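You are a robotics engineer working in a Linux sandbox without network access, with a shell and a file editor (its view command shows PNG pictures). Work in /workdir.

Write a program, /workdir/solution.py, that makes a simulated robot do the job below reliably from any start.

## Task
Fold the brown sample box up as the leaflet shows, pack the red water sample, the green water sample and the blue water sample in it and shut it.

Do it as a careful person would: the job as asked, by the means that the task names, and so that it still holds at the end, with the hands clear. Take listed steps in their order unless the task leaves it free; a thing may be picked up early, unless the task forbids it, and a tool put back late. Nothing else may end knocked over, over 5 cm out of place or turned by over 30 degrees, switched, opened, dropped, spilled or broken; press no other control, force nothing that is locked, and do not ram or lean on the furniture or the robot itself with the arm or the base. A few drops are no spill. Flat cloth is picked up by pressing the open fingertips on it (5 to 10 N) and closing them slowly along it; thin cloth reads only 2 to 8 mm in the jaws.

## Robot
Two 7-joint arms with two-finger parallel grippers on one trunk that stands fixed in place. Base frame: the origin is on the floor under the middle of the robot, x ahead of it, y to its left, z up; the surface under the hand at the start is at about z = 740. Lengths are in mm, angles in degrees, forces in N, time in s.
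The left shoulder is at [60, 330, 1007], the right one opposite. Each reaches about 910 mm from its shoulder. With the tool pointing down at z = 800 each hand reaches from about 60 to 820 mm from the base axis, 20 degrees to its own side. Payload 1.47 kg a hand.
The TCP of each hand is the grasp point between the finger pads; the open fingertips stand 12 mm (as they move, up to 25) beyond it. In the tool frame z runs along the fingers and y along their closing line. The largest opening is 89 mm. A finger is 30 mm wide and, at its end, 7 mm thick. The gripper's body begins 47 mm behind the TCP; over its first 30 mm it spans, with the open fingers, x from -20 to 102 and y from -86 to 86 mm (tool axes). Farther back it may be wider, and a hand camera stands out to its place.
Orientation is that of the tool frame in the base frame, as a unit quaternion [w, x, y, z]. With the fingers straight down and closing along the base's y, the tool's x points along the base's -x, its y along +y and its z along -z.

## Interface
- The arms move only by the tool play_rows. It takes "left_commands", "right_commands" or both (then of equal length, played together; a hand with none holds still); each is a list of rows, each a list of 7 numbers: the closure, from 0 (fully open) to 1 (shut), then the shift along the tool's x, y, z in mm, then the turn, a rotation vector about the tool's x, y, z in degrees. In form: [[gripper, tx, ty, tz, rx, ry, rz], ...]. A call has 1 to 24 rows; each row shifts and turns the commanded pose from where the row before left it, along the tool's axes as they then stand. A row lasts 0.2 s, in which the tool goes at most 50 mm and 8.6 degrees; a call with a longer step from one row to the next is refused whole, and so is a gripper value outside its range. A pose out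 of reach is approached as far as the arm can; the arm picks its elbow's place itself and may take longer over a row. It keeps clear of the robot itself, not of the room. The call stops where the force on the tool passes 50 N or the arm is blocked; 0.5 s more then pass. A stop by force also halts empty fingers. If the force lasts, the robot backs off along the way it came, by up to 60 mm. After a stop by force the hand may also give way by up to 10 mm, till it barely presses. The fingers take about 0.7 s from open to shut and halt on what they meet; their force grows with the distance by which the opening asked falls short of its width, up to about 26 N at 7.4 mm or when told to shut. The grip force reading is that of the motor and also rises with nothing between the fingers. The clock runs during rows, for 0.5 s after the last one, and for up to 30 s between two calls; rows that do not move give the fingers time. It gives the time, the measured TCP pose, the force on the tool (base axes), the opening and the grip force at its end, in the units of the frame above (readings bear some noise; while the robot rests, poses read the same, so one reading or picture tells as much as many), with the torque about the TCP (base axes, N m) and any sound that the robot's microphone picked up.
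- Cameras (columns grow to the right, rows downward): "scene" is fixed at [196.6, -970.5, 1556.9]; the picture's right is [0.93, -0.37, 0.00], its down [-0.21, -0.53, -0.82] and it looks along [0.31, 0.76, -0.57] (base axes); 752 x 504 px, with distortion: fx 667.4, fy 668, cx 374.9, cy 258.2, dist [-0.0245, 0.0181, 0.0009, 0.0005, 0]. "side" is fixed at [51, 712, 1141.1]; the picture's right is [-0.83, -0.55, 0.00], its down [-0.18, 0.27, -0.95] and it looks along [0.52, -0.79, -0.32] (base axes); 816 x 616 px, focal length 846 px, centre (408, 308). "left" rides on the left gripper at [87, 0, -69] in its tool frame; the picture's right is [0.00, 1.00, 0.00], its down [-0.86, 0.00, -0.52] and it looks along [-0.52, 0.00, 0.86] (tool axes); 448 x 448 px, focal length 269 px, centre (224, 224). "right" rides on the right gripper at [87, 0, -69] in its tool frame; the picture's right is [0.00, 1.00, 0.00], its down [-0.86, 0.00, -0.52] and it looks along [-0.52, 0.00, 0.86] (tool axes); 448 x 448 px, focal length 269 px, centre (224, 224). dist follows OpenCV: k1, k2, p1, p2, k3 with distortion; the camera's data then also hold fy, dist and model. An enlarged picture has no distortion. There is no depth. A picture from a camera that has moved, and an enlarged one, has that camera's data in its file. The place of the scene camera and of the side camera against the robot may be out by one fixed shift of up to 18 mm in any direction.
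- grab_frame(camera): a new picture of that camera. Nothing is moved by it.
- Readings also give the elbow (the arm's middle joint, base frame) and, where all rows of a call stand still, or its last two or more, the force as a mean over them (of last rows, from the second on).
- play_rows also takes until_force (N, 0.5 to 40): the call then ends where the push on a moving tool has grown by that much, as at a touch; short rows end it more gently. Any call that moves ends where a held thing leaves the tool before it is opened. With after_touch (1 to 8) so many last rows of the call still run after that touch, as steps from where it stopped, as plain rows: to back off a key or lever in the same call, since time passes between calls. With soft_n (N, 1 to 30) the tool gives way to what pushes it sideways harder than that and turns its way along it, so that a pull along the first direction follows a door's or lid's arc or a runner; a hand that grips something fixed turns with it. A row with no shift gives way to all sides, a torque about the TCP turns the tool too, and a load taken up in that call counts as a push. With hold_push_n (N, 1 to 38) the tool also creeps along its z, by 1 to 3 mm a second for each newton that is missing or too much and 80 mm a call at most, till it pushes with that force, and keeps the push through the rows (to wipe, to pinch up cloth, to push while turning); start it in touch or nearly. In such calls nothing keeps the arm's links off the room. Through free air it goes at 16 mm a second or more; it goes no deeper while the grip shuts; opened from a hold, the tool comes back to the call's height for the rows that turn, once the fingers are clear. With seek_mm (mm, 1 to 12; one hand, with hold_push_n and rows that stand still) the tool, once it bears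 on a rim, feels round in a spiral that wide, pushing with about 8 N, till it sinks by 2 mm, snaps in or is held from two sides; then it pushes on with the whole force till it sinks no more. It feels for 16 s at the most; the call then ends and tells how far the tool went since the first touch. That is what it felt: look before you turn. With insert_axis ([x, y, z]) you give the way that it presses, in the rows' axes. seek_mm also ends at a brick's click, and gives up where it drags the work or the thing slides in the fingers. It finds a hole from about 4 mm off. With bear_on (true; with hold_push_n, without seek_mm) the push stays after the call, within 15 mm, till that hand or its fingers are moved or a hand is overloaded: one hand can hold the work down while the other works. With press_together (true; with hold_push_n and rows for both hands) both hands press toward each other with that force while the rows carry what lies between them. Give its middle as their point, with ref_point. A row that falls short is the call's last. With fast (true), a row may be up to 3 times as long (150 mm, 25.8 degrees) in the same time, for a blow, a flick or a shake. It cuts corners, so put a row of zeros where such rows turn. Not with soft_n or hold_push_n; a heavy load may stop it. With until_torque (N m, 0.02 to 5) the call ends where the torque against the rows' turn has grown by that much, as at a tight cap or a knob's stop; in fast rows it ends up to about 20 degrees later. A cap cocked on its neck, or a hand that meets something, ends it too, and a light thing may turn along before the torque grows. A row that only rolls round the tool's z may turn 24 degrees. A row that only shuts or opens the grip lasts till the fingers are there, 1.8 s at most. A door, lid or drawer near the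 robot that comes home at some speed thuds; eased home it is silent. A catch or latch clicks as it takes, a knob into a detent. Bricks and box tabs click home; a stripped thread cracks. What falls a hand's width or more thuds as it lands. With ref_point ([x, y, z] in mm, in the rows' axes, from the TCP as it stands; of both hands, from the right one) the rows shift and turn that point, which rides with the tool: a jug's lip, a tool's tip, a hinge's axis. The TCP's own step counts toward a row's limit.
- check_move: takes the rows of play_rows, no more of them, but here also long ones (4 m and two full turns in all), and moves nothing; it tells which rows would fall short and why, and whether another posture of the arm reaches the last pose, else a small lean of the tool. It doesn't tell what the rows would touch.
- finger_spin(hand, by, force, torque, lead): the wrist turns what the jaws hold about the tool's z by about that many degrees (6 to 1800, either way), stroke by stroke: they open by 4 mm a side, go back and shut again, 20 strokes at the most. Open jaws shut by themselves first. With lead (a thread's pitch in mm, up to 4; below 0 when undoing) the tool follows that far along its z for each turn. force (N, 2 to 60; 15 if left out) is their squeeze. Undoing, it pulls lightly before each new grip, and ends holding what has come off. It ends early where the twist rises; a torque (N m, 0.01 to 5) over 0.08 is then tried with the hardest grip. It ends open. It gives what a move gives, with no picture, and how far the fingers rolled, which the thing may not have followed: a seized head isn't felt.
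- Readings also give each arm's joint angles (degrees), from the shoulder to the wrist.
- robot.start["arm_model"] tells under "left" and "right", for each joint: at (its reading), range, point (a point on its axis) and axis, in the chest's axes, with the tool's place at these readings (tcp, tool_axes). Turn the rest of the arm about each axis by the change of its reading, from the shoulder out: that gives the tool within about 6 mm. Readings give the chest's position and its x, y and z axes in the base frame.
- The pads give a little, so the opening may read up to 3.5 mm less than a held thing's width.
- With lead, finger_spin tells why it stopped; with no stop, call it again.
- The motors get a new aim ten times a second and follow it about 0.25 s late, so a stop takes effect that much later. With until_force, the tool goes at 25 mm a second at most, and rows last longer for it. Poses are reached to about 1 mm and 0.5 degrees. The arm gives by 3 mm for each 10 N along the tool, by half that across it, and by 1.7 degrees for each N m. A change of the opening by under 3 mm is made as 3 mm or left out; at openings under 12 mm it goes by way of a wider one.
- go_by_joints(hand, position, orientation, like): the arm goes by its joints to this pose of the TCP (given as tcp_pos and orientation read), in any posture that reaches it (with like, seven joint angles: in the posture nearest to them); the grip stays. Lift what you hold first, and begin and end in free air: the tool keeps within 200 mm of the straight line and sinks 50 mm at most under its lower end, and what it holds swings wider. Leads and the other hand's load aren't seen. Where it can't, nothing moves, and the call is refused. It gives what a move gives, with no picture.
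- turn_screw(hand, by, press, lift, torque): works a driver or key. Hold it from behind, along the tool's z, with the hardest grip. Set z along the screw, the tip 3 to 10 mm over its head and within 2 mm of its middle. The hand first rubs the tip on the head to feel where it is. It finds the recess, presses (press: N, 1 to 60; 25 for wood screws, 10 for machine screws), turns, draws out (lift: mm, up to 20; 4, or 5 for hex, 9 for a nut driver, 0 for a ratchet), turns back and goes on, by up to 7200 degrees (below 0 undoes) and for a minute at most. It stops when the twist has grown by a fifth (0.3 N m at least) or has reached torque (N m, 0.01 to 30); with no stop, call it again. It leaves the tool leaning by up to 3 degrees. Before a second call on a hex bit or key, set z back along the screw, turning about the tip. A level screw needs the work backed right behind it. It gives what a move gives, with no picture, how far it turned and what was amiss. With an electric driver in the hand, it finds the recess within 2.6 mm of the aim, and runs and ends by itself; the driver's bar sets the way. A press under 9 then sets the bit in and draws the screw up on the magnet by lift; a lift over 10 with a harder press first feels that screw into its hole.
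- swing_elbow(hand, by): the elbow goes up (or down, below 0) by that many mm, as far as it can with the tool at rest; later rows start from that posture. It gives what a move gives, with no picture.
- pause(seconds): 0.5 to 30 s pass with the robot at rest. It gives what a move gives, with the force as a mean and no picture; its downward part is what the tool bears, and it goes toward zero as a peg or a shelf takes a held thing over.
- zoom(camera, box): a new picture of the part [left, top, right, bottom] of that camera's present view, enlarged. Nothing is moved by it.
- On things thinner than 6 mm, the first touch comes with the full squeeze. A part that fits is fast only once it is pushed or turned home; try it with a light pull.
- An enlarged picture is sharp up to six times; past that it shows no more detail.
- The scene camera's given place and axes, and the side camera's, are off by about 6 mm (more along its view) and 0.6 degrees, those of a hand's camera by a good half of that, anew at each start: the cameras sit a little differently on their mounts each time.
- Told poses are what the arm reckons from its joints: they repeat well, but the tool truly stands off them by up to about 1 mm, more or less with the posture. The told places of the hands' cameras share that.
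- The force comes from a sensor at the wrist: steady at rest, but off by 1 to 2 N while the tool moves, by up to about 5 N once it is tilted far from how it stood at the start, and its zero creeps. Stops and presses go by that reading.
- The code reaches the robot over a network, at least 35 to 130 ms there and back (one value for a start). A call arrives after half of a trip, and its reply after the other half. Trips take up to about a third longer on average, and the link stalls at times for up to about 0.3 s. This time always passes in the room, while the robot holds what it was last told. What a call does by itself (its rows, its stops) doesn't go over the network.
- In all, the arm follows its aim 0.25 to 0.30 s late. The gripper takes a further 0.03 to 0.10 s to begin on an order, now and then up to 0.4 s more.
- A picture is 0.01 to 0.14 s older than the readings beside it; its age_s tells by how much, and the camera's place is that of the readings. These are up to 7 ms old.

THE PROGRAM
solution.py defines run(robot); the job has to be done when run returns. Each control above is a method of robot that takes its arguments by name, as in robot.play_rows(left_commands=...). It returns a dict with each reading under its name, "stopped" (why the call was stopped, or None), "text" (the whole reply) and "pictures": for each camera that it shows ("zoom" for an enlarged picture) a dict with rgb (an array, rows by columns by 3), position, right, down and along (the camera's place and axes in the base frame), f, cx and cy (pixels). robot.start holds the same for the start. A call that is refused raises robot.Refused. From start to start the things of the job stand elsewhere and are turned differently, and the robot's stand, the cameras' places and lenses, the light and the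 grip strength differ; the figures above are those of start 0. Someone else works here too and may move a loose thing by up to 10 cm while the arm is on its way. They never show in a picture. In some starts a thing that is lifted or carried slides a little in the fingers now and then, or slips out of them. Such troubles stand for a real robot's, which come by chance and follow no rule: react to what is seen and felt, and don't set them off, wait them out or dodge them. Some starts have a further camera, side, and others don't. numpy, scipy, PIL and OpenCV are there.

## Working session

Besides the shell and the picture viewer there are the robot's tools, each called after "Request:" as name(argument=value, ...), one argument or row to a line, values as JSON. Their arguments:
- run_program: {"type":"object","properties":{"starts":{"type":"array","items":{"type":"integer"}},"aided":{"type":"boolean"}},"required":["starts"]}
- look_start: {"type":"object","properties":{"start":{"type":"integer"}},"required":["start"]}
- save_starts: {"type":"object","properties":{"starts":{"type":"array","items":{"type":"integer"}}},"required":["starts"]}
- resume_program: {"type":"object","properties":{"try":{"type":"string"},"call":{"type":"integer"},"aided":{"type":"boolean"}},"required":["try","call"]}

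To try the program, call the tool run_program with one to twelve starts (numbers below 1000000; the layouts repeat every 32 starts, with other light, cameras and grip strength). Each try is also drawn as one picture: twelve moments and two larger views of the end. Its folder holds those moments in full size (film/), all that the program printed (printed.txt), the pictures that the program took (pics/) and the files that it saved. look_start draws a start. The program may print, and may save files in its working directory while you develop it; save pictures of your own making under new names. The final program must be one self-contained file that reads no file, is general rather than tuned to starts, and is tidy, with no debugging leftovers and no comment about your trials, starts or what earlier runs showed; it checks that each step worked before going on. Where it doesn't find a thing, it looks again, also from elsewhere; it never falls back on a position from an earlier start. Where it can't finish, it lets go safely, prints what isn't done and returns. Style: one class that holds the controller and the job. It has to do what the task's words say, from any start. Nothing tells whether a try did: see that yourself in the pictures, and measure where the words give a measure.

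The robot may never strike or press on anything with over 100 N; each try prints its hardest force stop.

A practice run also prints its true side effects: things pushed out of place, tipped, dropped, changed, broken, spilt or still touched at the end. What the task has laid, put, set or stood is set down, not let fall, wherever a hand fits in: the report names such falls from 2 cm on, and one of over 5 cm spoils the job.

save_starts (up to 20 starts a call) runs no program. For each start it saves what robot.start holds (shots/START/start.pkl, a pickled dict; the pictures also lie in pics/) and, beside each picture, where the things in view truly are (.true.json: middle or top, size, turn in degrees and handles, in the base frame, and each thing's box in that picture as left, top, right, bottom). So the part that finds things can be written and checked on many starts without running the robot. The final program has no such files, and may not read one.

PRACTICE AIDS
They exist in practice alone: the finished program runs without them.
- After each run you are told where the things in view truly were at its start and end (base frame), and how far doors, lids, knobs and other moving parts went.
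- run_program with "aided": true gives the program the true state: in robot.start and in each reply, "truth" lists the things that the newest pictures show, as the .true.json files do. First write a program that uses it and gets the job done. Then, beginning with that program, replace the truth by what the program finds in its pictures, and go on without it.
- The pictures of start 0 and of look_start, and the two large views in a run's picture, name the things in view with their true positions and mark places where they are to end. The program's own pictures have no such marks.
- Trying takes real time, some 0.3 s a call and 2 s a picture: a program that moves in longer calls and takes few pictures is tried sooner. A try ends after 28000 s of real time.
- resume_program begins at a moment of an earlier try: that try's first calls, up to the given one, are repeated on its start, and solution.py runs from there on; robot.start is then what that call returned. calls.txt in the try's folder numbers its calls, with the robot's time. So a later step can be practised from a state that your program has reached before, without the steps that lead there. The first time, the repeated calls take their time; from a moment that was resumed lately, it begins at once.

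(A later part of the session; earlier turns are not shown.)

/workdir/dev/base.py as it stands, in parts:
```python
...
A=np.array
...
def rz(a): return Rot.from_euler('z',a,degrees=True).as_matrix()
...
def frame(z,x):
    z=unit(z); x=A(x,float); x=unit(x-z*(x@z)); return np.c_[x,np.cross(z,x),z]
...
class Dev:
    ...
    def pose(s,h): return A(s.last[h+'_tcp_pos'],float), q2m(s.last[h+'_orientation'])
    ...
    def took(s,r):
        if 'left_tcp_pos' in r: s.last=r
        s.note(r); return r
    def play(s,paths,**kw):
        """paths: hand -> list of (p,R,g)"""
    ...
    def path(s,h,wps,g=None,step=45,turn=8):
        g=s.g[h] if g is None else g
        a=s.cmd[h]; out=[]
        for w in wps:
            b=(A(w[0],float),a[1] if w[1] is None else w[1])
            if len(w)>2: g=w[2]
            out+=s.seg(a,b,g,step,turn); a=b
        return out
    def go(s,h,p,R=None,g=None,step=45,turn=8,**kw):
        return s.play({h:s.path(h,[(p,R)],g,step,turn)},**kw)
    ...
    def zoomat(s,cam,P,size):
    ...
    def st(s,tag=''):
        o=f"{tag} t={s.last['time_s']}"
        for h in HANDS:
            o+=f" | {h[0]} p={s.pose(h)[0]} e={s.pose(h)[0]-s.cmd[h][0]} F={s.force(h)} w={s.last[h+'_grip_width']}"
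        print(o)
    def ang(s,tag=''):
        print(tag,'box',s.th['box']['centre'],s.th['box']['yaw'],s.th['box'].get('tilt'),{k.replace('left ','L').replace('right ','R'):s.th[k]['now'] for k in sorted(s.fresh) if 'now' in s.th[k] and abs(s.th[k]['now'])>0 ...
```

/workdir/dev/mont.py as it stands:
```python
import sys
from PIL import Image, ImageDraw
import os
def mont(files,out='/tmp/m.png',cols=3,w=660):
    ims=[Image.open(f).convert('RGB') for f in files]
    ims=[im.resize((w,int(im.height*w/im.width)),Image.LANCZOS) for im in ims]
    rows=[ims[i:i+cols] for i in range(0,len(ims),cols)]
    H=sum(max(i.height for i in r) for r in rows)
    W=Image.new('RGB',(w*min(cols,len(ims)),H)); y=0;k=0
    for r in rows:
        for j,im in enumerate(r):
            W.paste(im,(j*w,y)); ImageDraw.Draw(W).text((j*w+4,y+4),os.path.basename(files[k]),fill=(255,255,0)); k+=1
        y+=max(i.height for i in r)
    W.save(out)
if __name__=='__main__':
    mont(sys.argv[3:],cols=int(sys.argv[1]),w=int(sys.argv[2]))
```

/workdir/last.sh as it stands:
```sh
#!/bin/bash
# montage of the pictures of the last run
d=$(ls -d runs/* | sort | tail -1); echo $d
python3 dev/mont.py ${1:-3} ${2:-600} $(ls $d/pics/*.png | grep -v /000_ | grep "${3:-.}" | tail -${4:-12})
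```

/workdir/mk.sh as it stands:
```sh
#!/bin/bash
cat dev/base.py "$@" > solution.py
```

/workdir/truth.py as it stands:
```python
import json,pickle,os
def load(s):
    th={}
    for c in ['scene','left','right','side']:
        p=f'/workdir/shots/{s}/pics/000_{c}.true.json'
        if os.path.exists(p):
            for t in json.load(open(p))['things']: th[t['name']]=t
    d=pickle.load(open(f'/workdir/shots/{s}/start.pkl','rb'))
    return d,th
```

Request:
resume_program(
  try="runs/005_start3",
  call=11,
  aided=true,
)

```text
start 3: the program ran to its end; ended at 31 s after 14 calls; force stops 0; side effects: sample box is still touched; picture: runs/008_start3/film.png
truly, at the start (base frame, mm): brown sample box middle [411.0, -29.0, 741.0], turned -90.0 degrees; red water sample middle [525.0, -215.0, 754.0], turned 37.0 degrees; brown sample box inside top [412.0, -29.0, 743.0], turned -90.0 degrees; green water sample middle [722.0, -172.0, 754.0], turned 161.0 degrees; blue water sample middle [650.0, 210.0, 754.0], turned 4.0 degrees; brown sample box right side middle [411.0, -132.0, 741.0], turned to 0.0 degrees (shut 90.0, open 0.0); brown sample box right back ear middle [498.0, -132.0, 741.0], turned to 0.0 degrees (shut 90.0, open 0.0); brown sample box right front ear middle [320.0, -132.0, 741.0], turned to -0.0 degrees (shut 90.0, open 0.0); brown sample box left side middle [411.0, 74.0, 741.0], turned to 0.0 degrees (shut 90.0, open 0.0); brown sample box left front ear middle [320.0, 74.0, 741.0], turned to -0.0 degrees (shut 90.0, open 0.0); brown sample box right lid wing middle [585.0, -122.0, 741.0], turned to 0.0 degrees (shut 90.0, open 0.0); brown sample box left back ear middle [498.0, 74.0, 741.0], turned to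 0.0 degrees (shut 90.0, open 0.0); brown sample box front wall middle [322.0, -29.0, 741.0], turned to -0.0 degrees (shut 90.0, open 0.0); brown sample box back wall middle [499.0, -29.0, 741.0], turned to -0.0 degrees (shut 90.0, open 0.0); brown sample box wall top middle [298.0, -29.0, 741.0], turned to -0.0 degrees (shut 90.0, open 0.0); brown sample box inner wall middle [273.0, -29.0, 741.0], turned to -0.0 degrees (shut 90.0, open 0.0)
truly, at the end (base frame, mm): brown sample box middle [412.0, -26.0, 741.0], turned -90.0 degrees; red water sample middle [525.0, -215.0, 754.0], turned 37.0 degrees; brown sample box inside top [414.0, -26.0, 743.0], turned -90.0 degrees; green water sample middle [722.0, -172.0, 754.0], turned 161.0 degrees; blue water sample middle [650.0, 210.0, 754.0], turned 4.0 degrees; brown sample box left side middle [412.0, 77.0, 742.0], turned to 0.5 degrees (shut 90.0, open 0.0); brown sample box right side middle [412.0, -130.0, 741.0], turned to 0.0 degrees (shut 90.0, open 0.0); brown sample box back wall middle [500.0, -27.0, 741.0], turned to 0.0 degrees (shut 90.0, open 0.0); brown sample box front wall middle [324.0, -26.0, 741.0], turned to 0.0 degrees (shut 90.0, open 0.0); brown sample box left back ear middle [500.0, 76.0, 742.0], turned to 0.0 degrees (shut 90.0, open 0.0); brown sample box right back ear middle [499.0, -129.0, 741.0], turned to 0.0 degrees (shut 90.0, open 0.0); brown sample box left front ear middle [322.0, 77.0, 742.0], turned to 0.0 degrees (shut 90.0, open 0.0); brown sample box right front ear middle [321.0, -129.0, 742.0], turned to 0.0 degrees (shut 90.0, open 0.0); brown sample box wall top middle [299.0, -26.0, 742.0], turned to -0.0 degrees (shut 90.0, open 0.0); brown sample box inner wall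 middle [274.0, -26.0, 742.0], turned to -0.0 degrees (shut 90.0, open 0.0); brown sample box lid middle [583.0, -27.0, 742.0], turned to -0.0 degrees (shut 90.0, open 0.0)
truly, parts that move: brown sample box right side turns from 90 (shut) to 0 (open) degrees: 0 at the start, 0 to 0 on the way, 0 at the end; brown sample box right back ear turns from 90 (shut) to 0 (open) degrees: 0 at the start, 0 to 0 on the way, 0 at the end; brown sample box right front ear turns from 90 (shut) to 0 (open) degrees: -0 at the start, -0 to -0 on the way, 0 at the end; brown sample box left side turns from 90 (shut) to 0 (open) degrees: 0 at the start, 0 to 5.6 on the way, 0.5 at the end; brown sample box left front ear turns from 90 (shut) to 0 (open) degrees: -0 at the start, -0 to -0 on the way, 0 at the end; brown sample box right lid wing turns from 90 (shut) to 0 (open) degrees: 0 at the start, 0 to 0 on the way, 0 at the end; brown sample box left back ear turns from 90 (shut) to 0 (open) degrees: 0 at the start, 0 to 0 on the way, 0 at the end; brown sample box front wall turns from 90 (shut) to 0 (open) degrees: -0 at the start, -0 to -0 on the way, 0 at the end
 t=18.2 | l p=[411.4 123.  779. ] e=[-0.6  0.  -1. ] F=[-0.1 -0.2  0.1] w=0.0 | r p=[411.8 -73.8 765.6] e=[0.2 0.3 0. ] F=[-2.6 -3.8 14.2] w=0.0
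 t=19.0 | l p=[413.  118.2 764.3] e=[1.  0.2 0. ] F=[-0.1  0.   0.4] w=0.0 | r p=[411.8 -73.8 765.6] e=[0.2 0.3 0. ] F=[-2.7 -4.  14.4] w=0.0
STOPPED stopped in row 10 (left hand): the force on the tool changed by as much as was asked; the commanded pose now lies on the row's line, as far along as the tool got
edge t=21.6 | l p=[413.7 113.5 764.4] e=[0. 0. 0.] F=[0.3 0.8 0.3] w=0.0 | r p=[411.9 -73.7 765.6] e=[0.3 0.4 0. ] F=[-2.5 -3.4 14.1] w=0.0
x -140.5
0 t=22.4 | l p=[413.2 113.  764.4] e=[ 1.2  0.5 -0.1] F=[1.7 2.6 0.3] w=0.0 | r p=[411.9 -73.7 765.6] e=[0.3 0.4 0. ] F=[-2.6 -3.5 14. ] w=0.0
5 t=23.4 | l p=[412.8 113.1 767.1] e=[ 0.8  0.8 -1.1] F=[ 1.1  2.4 -0.9] w=0.0 | r p=[411.9 -73.7 765.6] e=[0.3 0.4 0. ] F=[-2.5 -3.6 13.9] w=0.0
10 t=24.4 | l p=[411.9 112.7 771.1] e=[-0.1  0.9 -0.9] F=[ 0.1  2.8 -0.9] w=0.0 | r p=[411.9 -73.7 765.6] e=[0.3 0.4 0. ] F=[-2.4 -3.3 13.8] w=0.0
 box [412.0, -26.0, 741.0] -90.0 0 {}
15 t=26.4 | l p=[413.1 110.9 775.5] e=[ 1.1 -0.1 -0.1] F=[-0.2  0.   0. ] w=0.0 | r p=[411.9 -73.6 765.6] e=[0.3 0.5 0. ] F=[-2.3 -3.2 14. ] w=0.0
20 t=27.4 | l p=[413.1 109.7 779. ] e=[ 1.1 -0.2 -0.2] F=[ 0.  -0.1  0. ] w=0.0 | r p=[412.  -73.6 765.6] e=[0.4 0.5 0. ] F=[-2.2 -3.1 13.8] w=0.0
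30 t=28.7 | l p=[413.1 106.6 786.1] e=[ 1.1 -0.1  0.1] F=[ 0.   0.1 -0.2] w=0.0 | r p=[411.9 -73.7 765.6] e=[0.3 0.4 0. ] F=[-2.4 -3.1 14. ] w=0.0
45 t=30.5 | l p=[413.1  99.8 795.7] e=[ 1.1 -0.1  0.8] F=[ 0.   0.1 -0.1] w=0.0 | r p=[411.9 -73.7 765.6] e=[0.3 0.4 0. ] F=[-2.1 -2.9 13.7] w=0.0
 box [412.0, -26.0, 741.0] -90.0 0 {}
```

```bash
cd /workdir; ./last.sh
```

```text
runs/008_start3
```

```bash
cd /workdir; cat > dev/e3.py <<'E'
import time
def run(robot):
    d=Dev(robot)
    c=A([412,-27,740]); B=rz(-90)
    W=lambda x,y,z: c+B@A([x,y,z],float)
    S=frame([0,0,-1],[0,1,0])
    d.go('left',W(-150,0,40))
    d.go('left',W(-150,0,40),S); d.st()
    d.go('left',W(-145,0,24.3)); d.st()
    x0=-140.5
    r0=43
    d.go('left',W(x0+2.5,0,24.3),step=1.5); d.st()
    for a in (5,10,20,30,45,55):
        t=np.radians(a)
        d.go('left',W(x0+2.5+r0*(1-np.cos(t)),0,24.0+r0*np.sin(t)-a/12),step=2); d.st(a)
        if a in (10,55): d.zoomat('side',W(-80,0,20),300); d.ang()
    for x,z in ((-83,30),(-70,30),(-57,25),(-50,15)):
        d.go('left',W(x-15,0,24.5+z),step=4); d.st(x)
        d.zoomat('side',W(-80,0,20),300); d.ang('held')
        d.go('left',W(-125-15,0,24.5+z),step=4); d.st(x)
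        d.zoomat('side',W(-80,0,20),300); d.ang('free')
        d.go('left',W(-125-15,0,24.5+20),step=4)
    d.took(robot.pause(seconds=10)); d.zoomat('side',W(-80,0,20),300); d.ang('free10')
E
./mk.sh dev/e3.py
```

```text
(no output)
```

Request:
resume_program(
  try="runs/005_start3",
  call=11,
  aided=true,
)

```text
start 3: the program ran to its end; ended at 74 s after 35 calls; force stops 0; side effects: sample box is still touched; picture: runs/009_start3/film.png
truly, at the start (base frame, mm): brown sample box middle [411.0, -29.0, 741.0], turned -90.0 degrees; red water sample middle [525.0, -215.0, 754.0], turned 37.0 degrees; brown sample box inside top [412.0, -29.0, 743.0], turned -90.0 degrees; green water sample middle [722.0, -172.0, 754.0], turned 161.0 degrees; blue water sample middle [650.0, 210.0, 754.0], turned 4.0 degrees; brown sample box right side middle [411.0, -132.0, 741.0], turned to 0.0 degrees (shut 90.0, open 0.0); brown sample box right back ear middle [498.0, -132.0, 741.0], turned to 0.0 degrees (shut 90.0, open 0.0); brown sample box right front ear middle [320.0, -132.0, 741.0], turned to -0.0 degrees (shut 90.0, open 0.0); brown sample box left side middle [411.0, 74.0, 741.0], turned to 0.0 degrees (shut 90.0, open 0.0); brown sample box left front ear middle [320.0, 74.0, 741.0], turned to -0.0 degrees (shut 90.0, open 0.0); brown sample box right lid wing middle [585.0, -122.0, 741.0], turned to 0.0 degrees (shut 90.0, open 0.0); brown sample box left back ear middle [498.0, 74.0, 741.0], turned to 0.0 degrees (shut 90.0, open 0.0); brown sample box front wall middle [322.0, -29.0, 741.0], turned to -0.0 degrees (shut 90.0, open 0.0); brown sample box back wall middle [499.0, -29.0, 741.0], turned to -0.0 degrees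 (shut 90.0, open 0.0); brown sample box wall top middle [298.0, -29.0, 741.0], turned to -0.0 degrees (shut 90.0, open 0.0); brown sample box inner wall middle [273.0, -29.0, 741.0], turned to -0.0 degrees (shut 90.0, open 0.0)
truly, at the end (base frame, mm): brown sample box middle [413.0, -26.0, 741.0], turned -90.0 degrees; red water sample middle [525.0, -215.0, 754.0], turned 37.0 degrees; brown sample box inside top [414.0, -26.0, 743.0], turned -90.0 degrees; green water sample middle [722.0, -172.0, 754.0], turned 161.0 degrees; blue water sample middle [650.0, 210.0, 754.0], turned 4.0 degrees; brown sample box left side middle [413.0, 78.0, 742.0], turned to 0.0 degrees (shut 90.0, open 0.0); brown sample box right side middle [412.0, -129.0, 741.0], turned to 0.1 degrees (shut 90.0, open 0.0); brown sample box back wall middle [501.0, -26.0, 741.0], turned to 0.1 degrees (shut 90.0, open 0.0); brown sample box left back ear middle [501.0, 77.0, 741.0], turned to 0.0 degrees (shut 90.0, open 0.0); brown sample box front wall middle [324.0, -25.0, 742.0], turned to 0.0 degrees (shut 90.0, open 0.0); brown sample box right back ear middle [500.0, -129.0, 742.0], turned to 0.1 degrees (shut 90.0, open 0.0); brown sample box left front ear middle [323.0, 78.0, 742.0], turned to -0.0 degrees (shut 90.0, open 0.0); brown sample box right front ear middle [322.0, -128.0, 742.0], turned to 0.0 degrees (shut 90.0, open 0.0); brown sample box wall top middle [300.0, -25.0, 742.0], turned to -0.0 degrees (shut 90.0, open 0.0); brown sample box inner wall middle [275.0, -25.0, 742.0], turned to -0.0 degrees (shut 90.0, open 0.0); brown sample box lid middle [584.0, -26.0, 742.0], turned to -0.0 degrees (shut 90.0, open 0.0)
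truly, parts that move: brown sample box right side turns from 90 (shut) to 0 (open) degrees: 0 at the start, 0 to 0.1 on the way, 0.1 at the end; brown sample box right back ear turns from 90 (shut) to 0 (open) degrees: 0 at the start, 0 to 0.1 on the way, 0.1 at the end; brown sample box right front ear turns from 90 (shut) to 0 (open) degrees: -0 at the start, -0 to -0 on the way, 0 at the end; brown sample box left side turns from 90 (shut) to 0 (open) degrees: 0 at the start, 0 to 5.8 on the way, 0 at the end; brown sample box left front ear turns from 90 (shut) to 0 (open) degrees: -0 at the start, -0 to -0 on the way, -0 at the end; brown sample box right lid wing turns from 90 (shut) to 0 (open) degrees: 0 at the start, 0 to 0 on the way, 0 at the end; brown sample box left back ear turns from 90 (shut) to 0 (open) degrees: 0 at the start, 0 to 0 on the way, 0 at the end; brown sample box front wall turns from 90 (shut) to 0 (open) degrees: -0 at the start, -0 to -0 on the way, 0 at the end
 p=[413.7 112.8 765.8] e=[ 1.7  2.  -1.5] F=[-1.3  4.3 -0.3] w=0.0 | r p=[411.9 -73.7 765.6] e=[0.3 0.4 0. ] F=[-2.6 -3.7 14. ] w=0.0
10 t=22.6 | l p=[413.8 112.5 768.8] e=[ 1.8  2.2 -1.8] F=[-1.1  3.8 -1.3] w=0.0 | r p=[411.9 -73.7 765.6] e=[0.3 0.4 0. ] F=[-2.5 -3.6 14. ] w=0.0
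 box [412.0, -27.0, 741.0] -90.0 0 {'Lside': 5.8}
20 t=24.9 | l p=[415.6 109.2 777.1] e=[3.6 0.8 0.1] F=[ 0.  -0.1  0. ] w=0.0 | r p=[412.1 -73.8 765.6] e=[0.5 0.3 0. ] F=[-2.2 -3.3 13.8] w=0.0
30 t=26.3 | l p=[416.1 105.5 783.7] e=[4.1 0.3 0.7] F=[-0.3  0.1  0.1] w=0.0 | r p=[412.1 -73.7 765.6] e=[0.5 0.4 0. ] F=[-2.2 -3.3 13.9] w=0.0
45 t=28.1 | l p=[418.5  99.2 790.7] e=[6.5 0.8 0. ] F=[-0.3  0.   0. ] w=0.0 | r p=[412.2 -73.9 765.7] e=[0.6 0.2 0.1] F=[-2.  -3.1 13.7] w=0.0
55 t=29.5 | l p=[419.   93.9 794.6] e=[ 7.   1.2 -0. ] F=[-0.3  0.1  0. ] w=0.0 | r p=[412.2 -73.8 765.7] e=[0.6 0.3 0.1] F=[-1.9 -3.  13.6] w=0.0
 box [412.0, -26.0, 741.0] -90.0 0 {}
-83 t=31.3 | l p=[424.4  73.5 795.1] e=[12.4  2.5  0.6] F=[-0.1  0.1  0.3] w=0.0 | r p=[412.2 -73.8 765.7] e=[0.6 0.3 0.1] F=[-1.8 -2.8 13.5] w=0.0
held box [412.0, -26.0, 741.0] -90.0 0 {}
-83 t=34.4 | l p=[414.8 113.8 795.4] e=[2.8 0.8 0.9] F=[-0.3 -0.1  0. ] w=0.0 | r p=[412.2 -73.7 765.7] e=[0.6 0.4 0.1] F=[-1.5 -3.2 13.7] w=0.0
free box [412.0, -26.0, 741.0] -90.0 0 {}
-70 t=39.1 | l p=[426.6  59.7 794.5] e=[14.6  1.7  0. ] F=[-0.3  0.   0.1] w=0.0 | r p=[412.3 -73.5 765.7] e=[0.7 0.6 0.1] F=[-1.4 -3.3 13.5] w=0.0
held box [412.0, -26.0, 741.0] -90.0 0 {}
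-70 t=42.7 | l p=[414.8 113.8 795. ] e=[2.8 0.8 0.5] F=[-0.2 -0.2  0. ] w=0.0 | r p=[412.4 -73.4 765.6] e=[0.8 0.7 0. ] F=[-1.1 -3.1 14. ] w=0.0
free box [412.0, -26.0, 741.0] -90.0 0 {}
-57 t=48.3 | l p=[430.   46.9 790.3] e=[18.   1.9  0.8] F=[-0.4  0.1  0.1] w=0.0 | r p=[412.7 -73.3 765.8] e=[1.1 0.8 0.2] F=[-1.6 -3.2 13.9] w=0.0
held box [413.0, -26.0, 741.0] -90.0 0 {}
-57 t=52.4 | l p=[414.5 113.1 790.5] e=[2.5 0.1 1. ] F=[-0.3 -0.2 -0.1] w=0.0 | r p=[412.7 -73.1 765.8] e=[1.1 1.  0.2] F=[-2.4 -4.3 16.7] w=0.0
free box [413.0, -26.0, 741.0] -90.0 0 {}
-50 t=57.8 | l p=[431.4  41.4 779.3] e=[19.4  3.4 -0.2] F=[0.1 0.  0.2] w=0.0 | r p=[412.8 -73.  765.7] e=[1.2 1.1 0.1] F=[-2.2 -3.9 16. ] w=0.0
held box [413.0, -26.0, 741.0] -90.0 0 {}
-50 t=62.3 | l p=[414.6 112.5 780. ] e=[ 2.6 -0.5  0.5] F=[-0.3 -0.1  0.1] w=0.0 | r p=[412.9 -72.8 765.8] e=[1.3 1.3 0.2] F=[-1.5 -3.4 13.7] w=0.0
free box [413.0, -26.0, 741.0] -90.0 0 {}
free10 box [413.0, -26.0, 741.0] -90.0 0 {}
```

```bash
cd /workdir; ./last.sh; cat runs/009*/printed.txt
```

```text
runs/009_start3
 t=18.2 | l p=[411.4 123.  779. ] e=[-0.6  0.  -1. ] F=[-0.1 -0.2  0.1] w=0.0 | r p=[411.8 -73.8 765.6] e=[0.2 0.3 0. ] F=[-2.6 -3.8 14.2] w=0.0
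 t=19.0 | l p=[413.  118.2 764.3] e=[1.  0.2 0. ] F=[-0.1  0.   0.4] w=0.0 | r p=[411.8 -73.8 765.6] e=[0.2 0.3 0. ] F=[-2.7 -4.  14.4] w=0.0
 t=20.6 | l p=[413.5 112.9 764.4] e=[1.5 1.9 0.1] F=[-1.5  4.4  1.6] w=0.0 | r p=[411.8 -73.7 765.6] e=[0.2 0.4 0. ] F=[-2.3 -3.4 14. ] w=0.0
5 t=21.6 | l p=[413.7 112.8 765.8] e=[ 1.7  2.  -1.5] F=[-1.3  4.3 -0.3] w=0.0 | r p=[411.9 -73.7 765.6] e=[0.3 0.4 0. ] F=[-2.6 -3.7 14. ] w=0.0
10 t=22.6 | l p=[413.8 112.5 768.8] e=[ 1.8  2.2 -1.8] F=[-1.1  3.8 -1.3] w=0.0 | r p=[411.9 -73.7 765.6] e=[0.3 0.4 0. ] F=[-2.5 -3.6 14. ] w=0.0
 box [412.0, -27.0, 741.0] -90.0 0 {'Lside': 5.8}
20 t=24.9 | l p=[415.6 109.2 777.1] e=[3.6 0.8 0.1] F=[ 0.  -0.1  0. ] w=0.0 | r p=[412.1 -73.8 765.6] e=[0.5 0.3 0. ] F=[-2.2 -3.3 13.8] w=0.0
30 t=26.3 | l p=[416.1 105.5 783.7] e=[4.1 0.3 0.7] F=[-0.3  0.1  0.1] w=0.0 | r p=[412.1 -73.7 765.6] e=[0.5 0.4 0. ] F=[-2.2 -3.3 13.9] w=0.0
45 t=28.1 | l p=[418.5  99.2 790.7] e=[6.5 0.8 0. ] F=[-0.3  0.   0. ] w=0.0 | r p=[412.2 -73.9 765.7] e=[0.6 0.2 0.1] F=[-2.  -3.1 13.7] w=0.0
55 t=29.5 | l p=[419.   93.9 794.6] e=[ 7.   1.2 -0. ] F=[-0.3  0.1  0. ] w=0.0 | r p=[412.2 -73.8 765.7] e=[0.6 0.3 0.1] F=[-1.9 -3.  13.6] w=0.0
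 box [412.0, -26.0, 741.0] -90.0 0 {}
-83 t=31.3 | l p=[424.4  73.5 795.1] e=[12.4  2.5  0.6] F=[-0.1  0.1  0.3] w=0.0 | r p=[412.2 -73.8 765.7] e=[0.6 0.3 0.1] F=[-1.8 -2.8 13.5] w=0.0
held box [412.0, -26.0, 741.0] -90.0 0 {}
-83 t=34.4 | l p=[414.8 113.8 795.4] e=[2.8 0.8 0.9] F=[-0.3 -0.1  0. ] w=0.0 | r p=[412.2 -73.7 765.7] e=[0.6 0.4 0.1] F=[-1.5 -3.2 13.7] w=0.0
free box [412.0, -26.0, 741.0] -90.0 0 {}
-70 t=39.1 | l p=[426.6  59.7 794.5] e=[14.6  1.7  0. ] F=[-0.3  0.   0.1] w=0.0 | r p=[412.3 -73.5 765.7] e=[0.7 0.6 0.1] F=[-1.4 -3.3 13.5] w=0.0
held box [412.0, -26.0, 741.0] -90.0 0 {}
-70 t=42.7 | l p=[414.8 113.8 795. ] e=[2.8 0.8 0.5] F=[-0.2 -0.2  0. ] w=0.0 | r p=[412.4 -73.4 765.6] e=[0.8 0.7 0. ] F=[-1.1 -3.1 14. ] w=0.0
free box [412.0, -26.0, 741.0] -90.0 0 {}
-57 t=48.3 | l p=[430.   46.9 790.3] e=[18.   1.9  0.8] F=[-0.4  0.1  0.1] w=0.0 | r p=[412.7 -73.3 765.8] e=[1.1 0.8 0.2] F=[-1.6 -3.2 13.9] w=0.0
held box [413.0, -26.0, 741.0] -90.0 0 {}
-57 t=52.4 | l p=[414.5 113.1 790.5] e=[2.5 0.1 1. ] F=[-0.3 -0.2 -0.1] w=0.0 | r p=[412.7 -73.1 765.8] e=[1.1 1.  0.2] F=[-2.4 -4.3 16.7] w=0.0
free box [413.0, -26.0, 741.0] -90.0 0 {}
-50 t=57.8 | l p=[431.4  41.4 779.3] e=[19.4  3.4 -0.2] F=[0.1 0.  0.2] w=0.0 | r p=[412.8 -73.  765.7] e=[1.2 1.1 0.1] F=[-2.2 -3.9 16. ] w=0.0
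held box [413.0, -26.0, 741.0] -90.0 0 {}
-50 t=62.3 | l p=[414.6 112.5 780. ] e=[ 2.6 -0.5  0.5] F=[-0.3 -0.1  0.1] w=0.0 | r p=[412.9 -72.8 765.8] e=[1.3 1.3 0.2] F=[-1.5 -3.4 13.7] w=0.0
free box [413.0, -26.0, 741.0] -90.0 0 {}
free10 box [413.0, -26.0, 741.0] -90.0 0 {}
```

View /tmp/m.png

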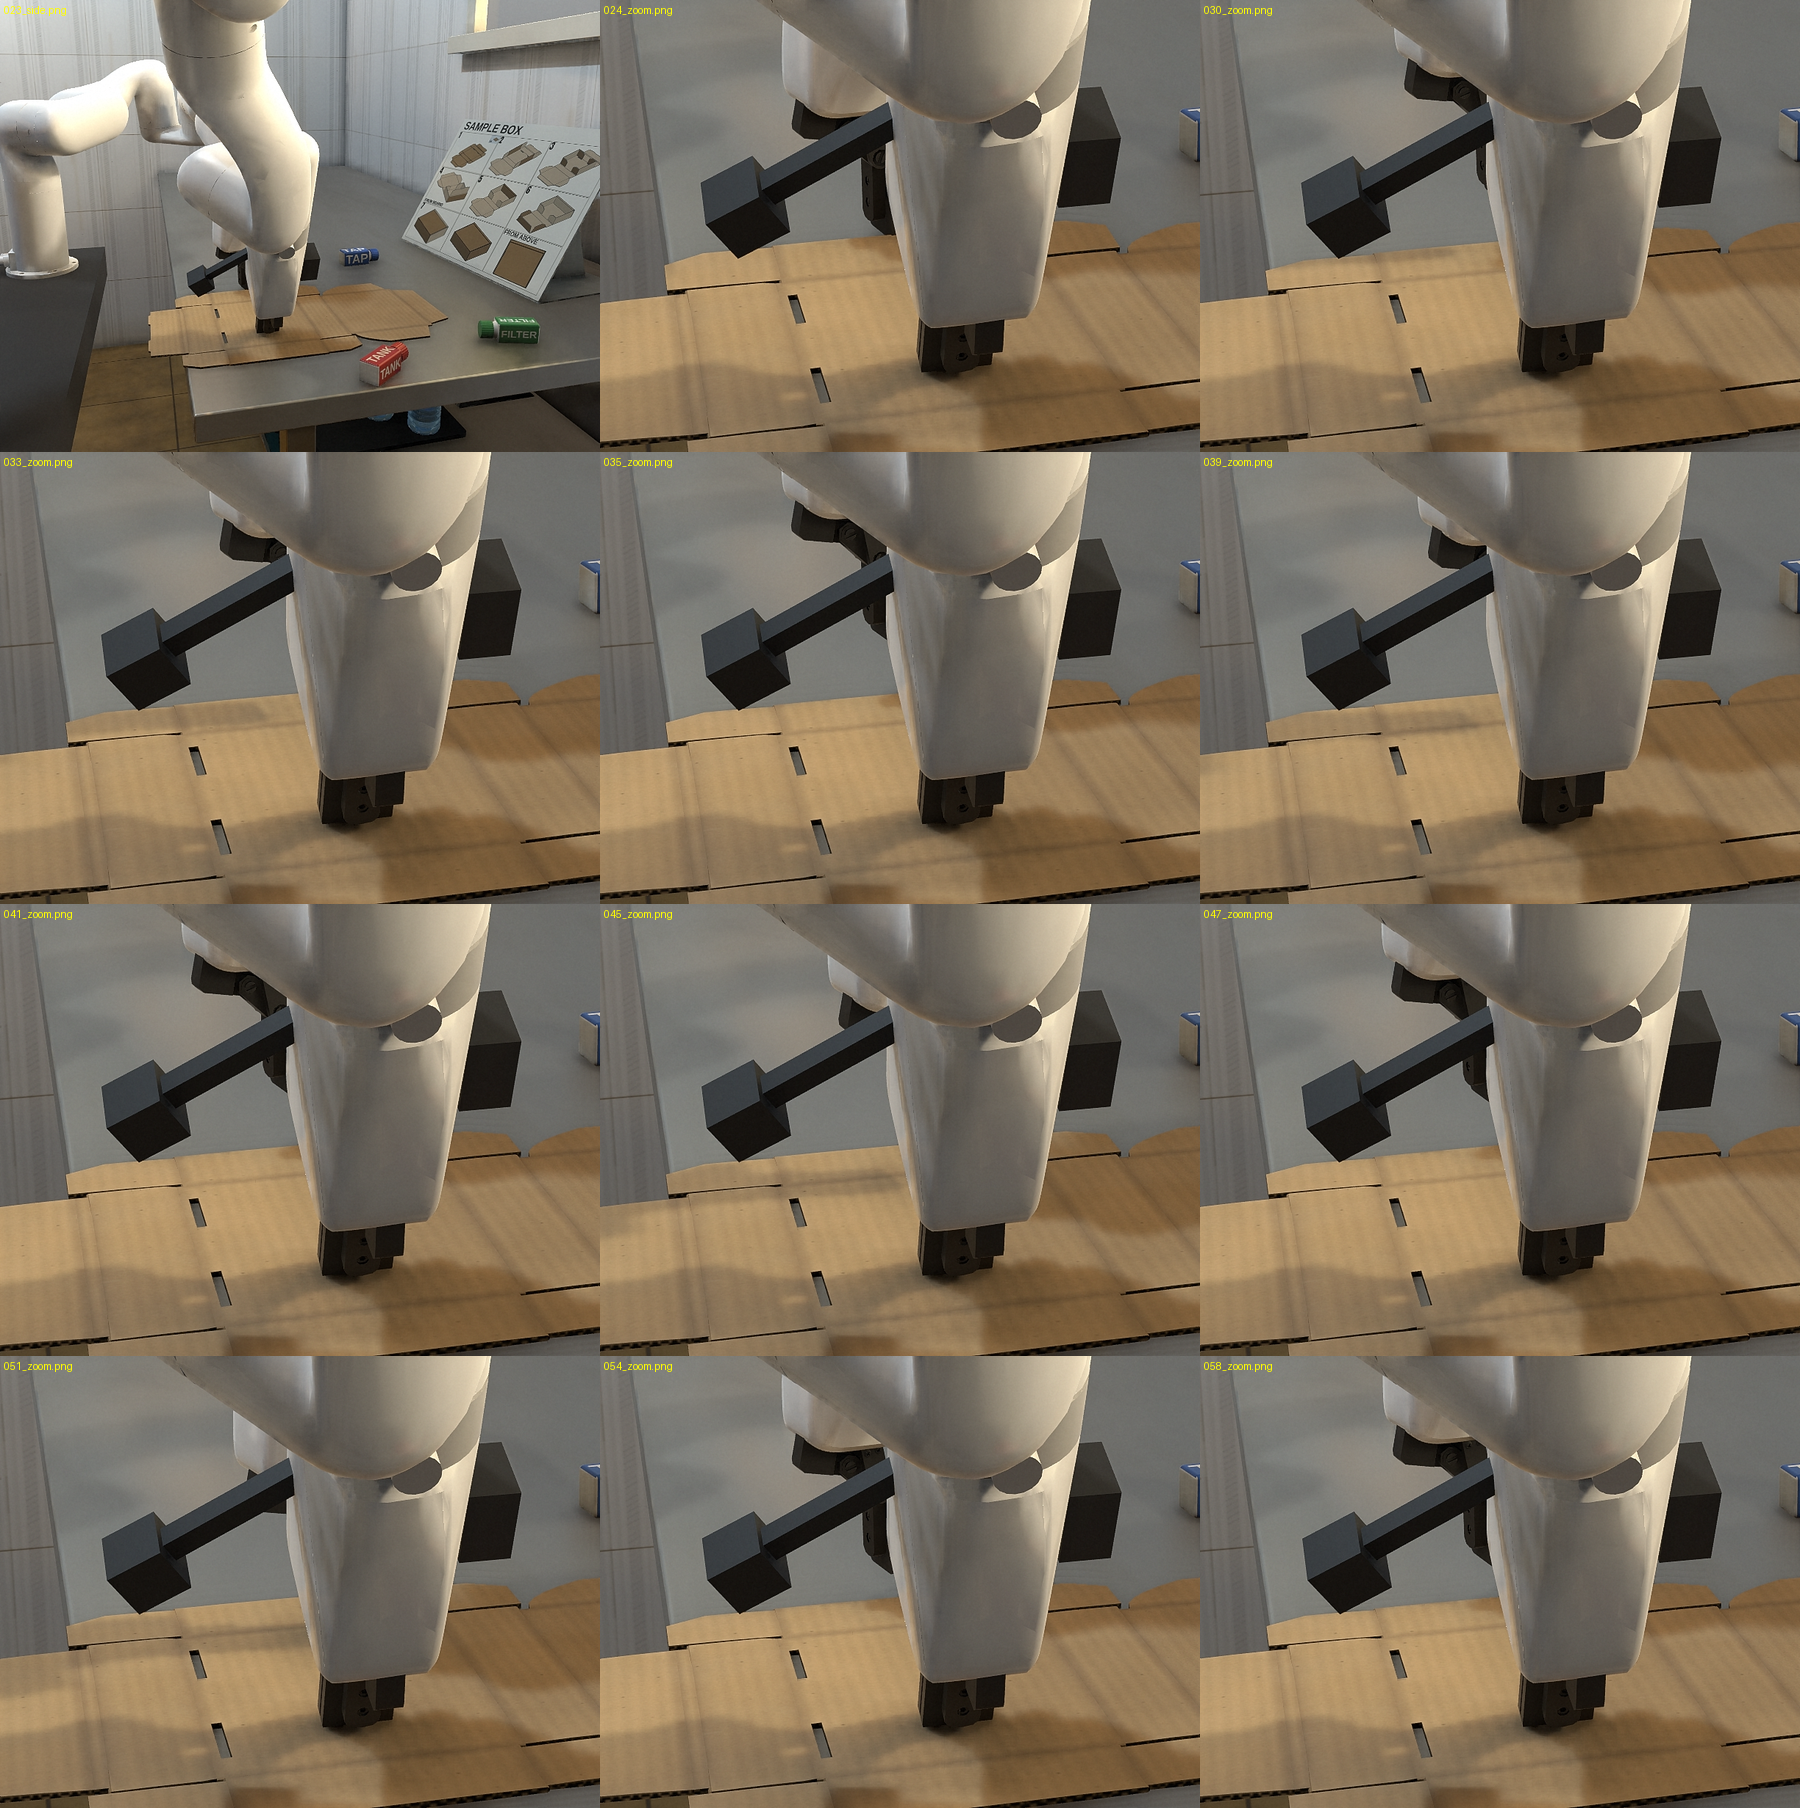

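Request:
save_starts(
  starts=[35,67,99,131],
)

```text
shots/35: start.pkl, pics/000_scene.true.json, pics/000_right.true.json, pics/000_left.true.json, pics/000_side.true.json
shots/67: start.pkl, pics/000_scene.true.json, pics/000_right.true.json, pics/000_left.true.json, pics/000_side.true.json
shots/99: start.pkl, pics/000_scene.true.json, pics/000_right.true.json, pics/000_left.true.json, pics/000_side.true.json
shots/131: start.pkl, pics/000_scene.true.json, pics/000_right.true.json, pics/000_left.true.json, pics/000_side.true.json
```

```bash
cd /workdir; python3 -c "
from truth import *
for s in (3,35,67,99,131):
    d,th=load(s); print(s,th['brown sample box']['centre'],th['brown sample box']['yaw'],d['left_tcp_pos'],d['right_tcp_pos'],{k:v['position'] for k,v in d['pictures'].items() if k in('scene','side')},[(n[:1],t['centre']) for n,t in th.items() if 'water' in n])
"
```

```text
3 [411.0, -29.0, 741.0] -90.0 [375.9, 110.1, 1071.0] [409.7, -214.7, 1029.3] {'scene': array([ 322.2,  682. , 1422.9]), 'side': array([ 276.3, -794.2, 1063.1])} [('r', [525.0, -215.0, 754.0]), ('g', [722.0, -172.0, 754.0]), ('b', [650.0, 210.0, 754.0])]
35 [411.0, -29.0, 741.0] -90.0 [370.3, 127.7, 1075.1] [594.6, -293.5, 989.8] {'scene': array([ 214.1,  644.4, 1417.7]), 'side': array([   2.2, -689.1, 1115.9])} [('r', [525.0, -215.0, 754.0]), ('g', [722.0, -172.0, 754.0]), ('b', [650.0, 210.0, 754.0])]
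67 [411.0, -29.0, 741.0] -90.0 [468.9, 142.2, 984.3] [457.4, -240.6, 991.3] {'scene': array([ 282.3,  631.2, 1469.3]), 'side': array([ -77.4, 1406.5, 1474.2])} [('r', [525.0, -215.0, 754.0]), ('g', [722.0, -172.0, 754.0]), ('b', [650.0, 210.0, 754.0])]
99 [411.0, -29.0, 741.0] -90.0 [444.8, 127.5, 1025.6] [466.7, -259.6, 1020.6] {'scene': array([ 201.3,  665.8, 1384.5]), 'side': array([ 220.8, -760.8, 1164.8])} [('r', [525.0, -215.0, 754.0]), ('g', [722.0, -172.0, 754.0]), ('b', [650.0, 210.0, 754.0])]
131 [411.0, -29.0, 741.0] -90.0 [382.5, 83.1, 1074.2] [415.7, -203.8, 1072.9] {'scene': array([ 337.3,  612.3, 1507.5]), 'side': array([ 169.2, -747.6, 1106.1])} [('r', [525.0, -215.0, 754.0]), ('g', [722.0, -172.0, 754.0]), ('b', [650.0, 210.0, 754.0])]
```

```bash
cd /workdir; cat > dev/e4.py <<'E'
import time
def run(robot):
    t0=time.time(); print('start',t0)
    d=Dev(robot)
    V={375:0,370:1,468:2}[int(robot.start['left_tcp_pos'][0])]
    c=A([410.7,-29,740]); B=rz(-90)
    W=lambda x,y,z: c+B@A([x,y,z],float)
    def lean(a): return frame(B@A([np.sin(np.radians(a)),0,-np.cos(np.radians(a))]),[-1,0,0])
    Rr=lean(-30); Rl=lean(6)
    def ltcp(x,z,R=Rl): return W(x,0,z)-R@A([0,44.4,12.])
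    d.play({'left':d.path('left',[(ltcp(-130,20),Rl)],0),'right':d.path('right',[(W(50,0,10)-24.5*Rr[:,2],Rr)],1)}); d.st()
    d.go('right',d.cmd['right'][0]-[0,0,12],step=2,until_force=3); d.st()
    d.go('right',d.cmd['right'][0]-[0,0,6]); d.st()
    d.go('left',ltcp(-130,5))
    d.go('left',ltcp(-130,-5),step=1.5,until_force=3); d.st('table')
    z0=d.pose('left')[0][2]-ltcp(-130,0)[2]; print('z0',z0)
    x0=-124.5; r0=43
    k=(4,3,6)[V]
    if V!=1:
        d.go('left',ltcp(x0+k,z0),step=2); d.st()
        for a in (10,20,35,55):
            t=np.radians(a)
            d.go('left',ltcp(x0+k+r0*(1-np.cos(t)),z0+r0*np.sin(t)-a/12),step=2); d.st(a)
    else:
        d.go('left',ltcp(x0,z0),step=2); d.st()
        ax=[float(v) for v in Rl.T@B@A([1.,0,0])]
        try:
            d.play({'left':[(*d.cmd['left'],0)]*5},hold_push_n=10,insert_axis=ax); d.st('push')
            d.cmd['left']=d.pose('left')
            for a in (8,8,10):
                d.go('left',d.cmd['left'][0]+[0,0,a],step=1.5,hold_push_n=10,insert_axis=ax); d.st(a);d.cmd['left']=d.pose('left')
        except robot.Refused as e: print(e)
    d.zoomat('scene',W(-80,0,20),300); d.ang()
    if d.th['left side']['now']<20: return
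    for x,z in ((-100,30),(-83,30),(-70,30),(-57,25),(-50,15)):
        d.go('left',ltcp(x,z),step=8); d.st(x)
        d.zoomat('scene',W(-80,0,20),300); d.ang('held')
        d.go('left',ltcp(-125,z),step=8); d.st(x)
        d.zoomat('scene',W(-80,0,20),300); d.ang('free')
        d.go('left',ltcp(-125,10),step=8)
    d.took(robot.pause(seconds=10)); d.zoomat('scene',W(-80,0,20),300); d.ang('free10')
    print('end',time.time())
E
./mk.sh dev/e4.py
```

```text
(no output)
```

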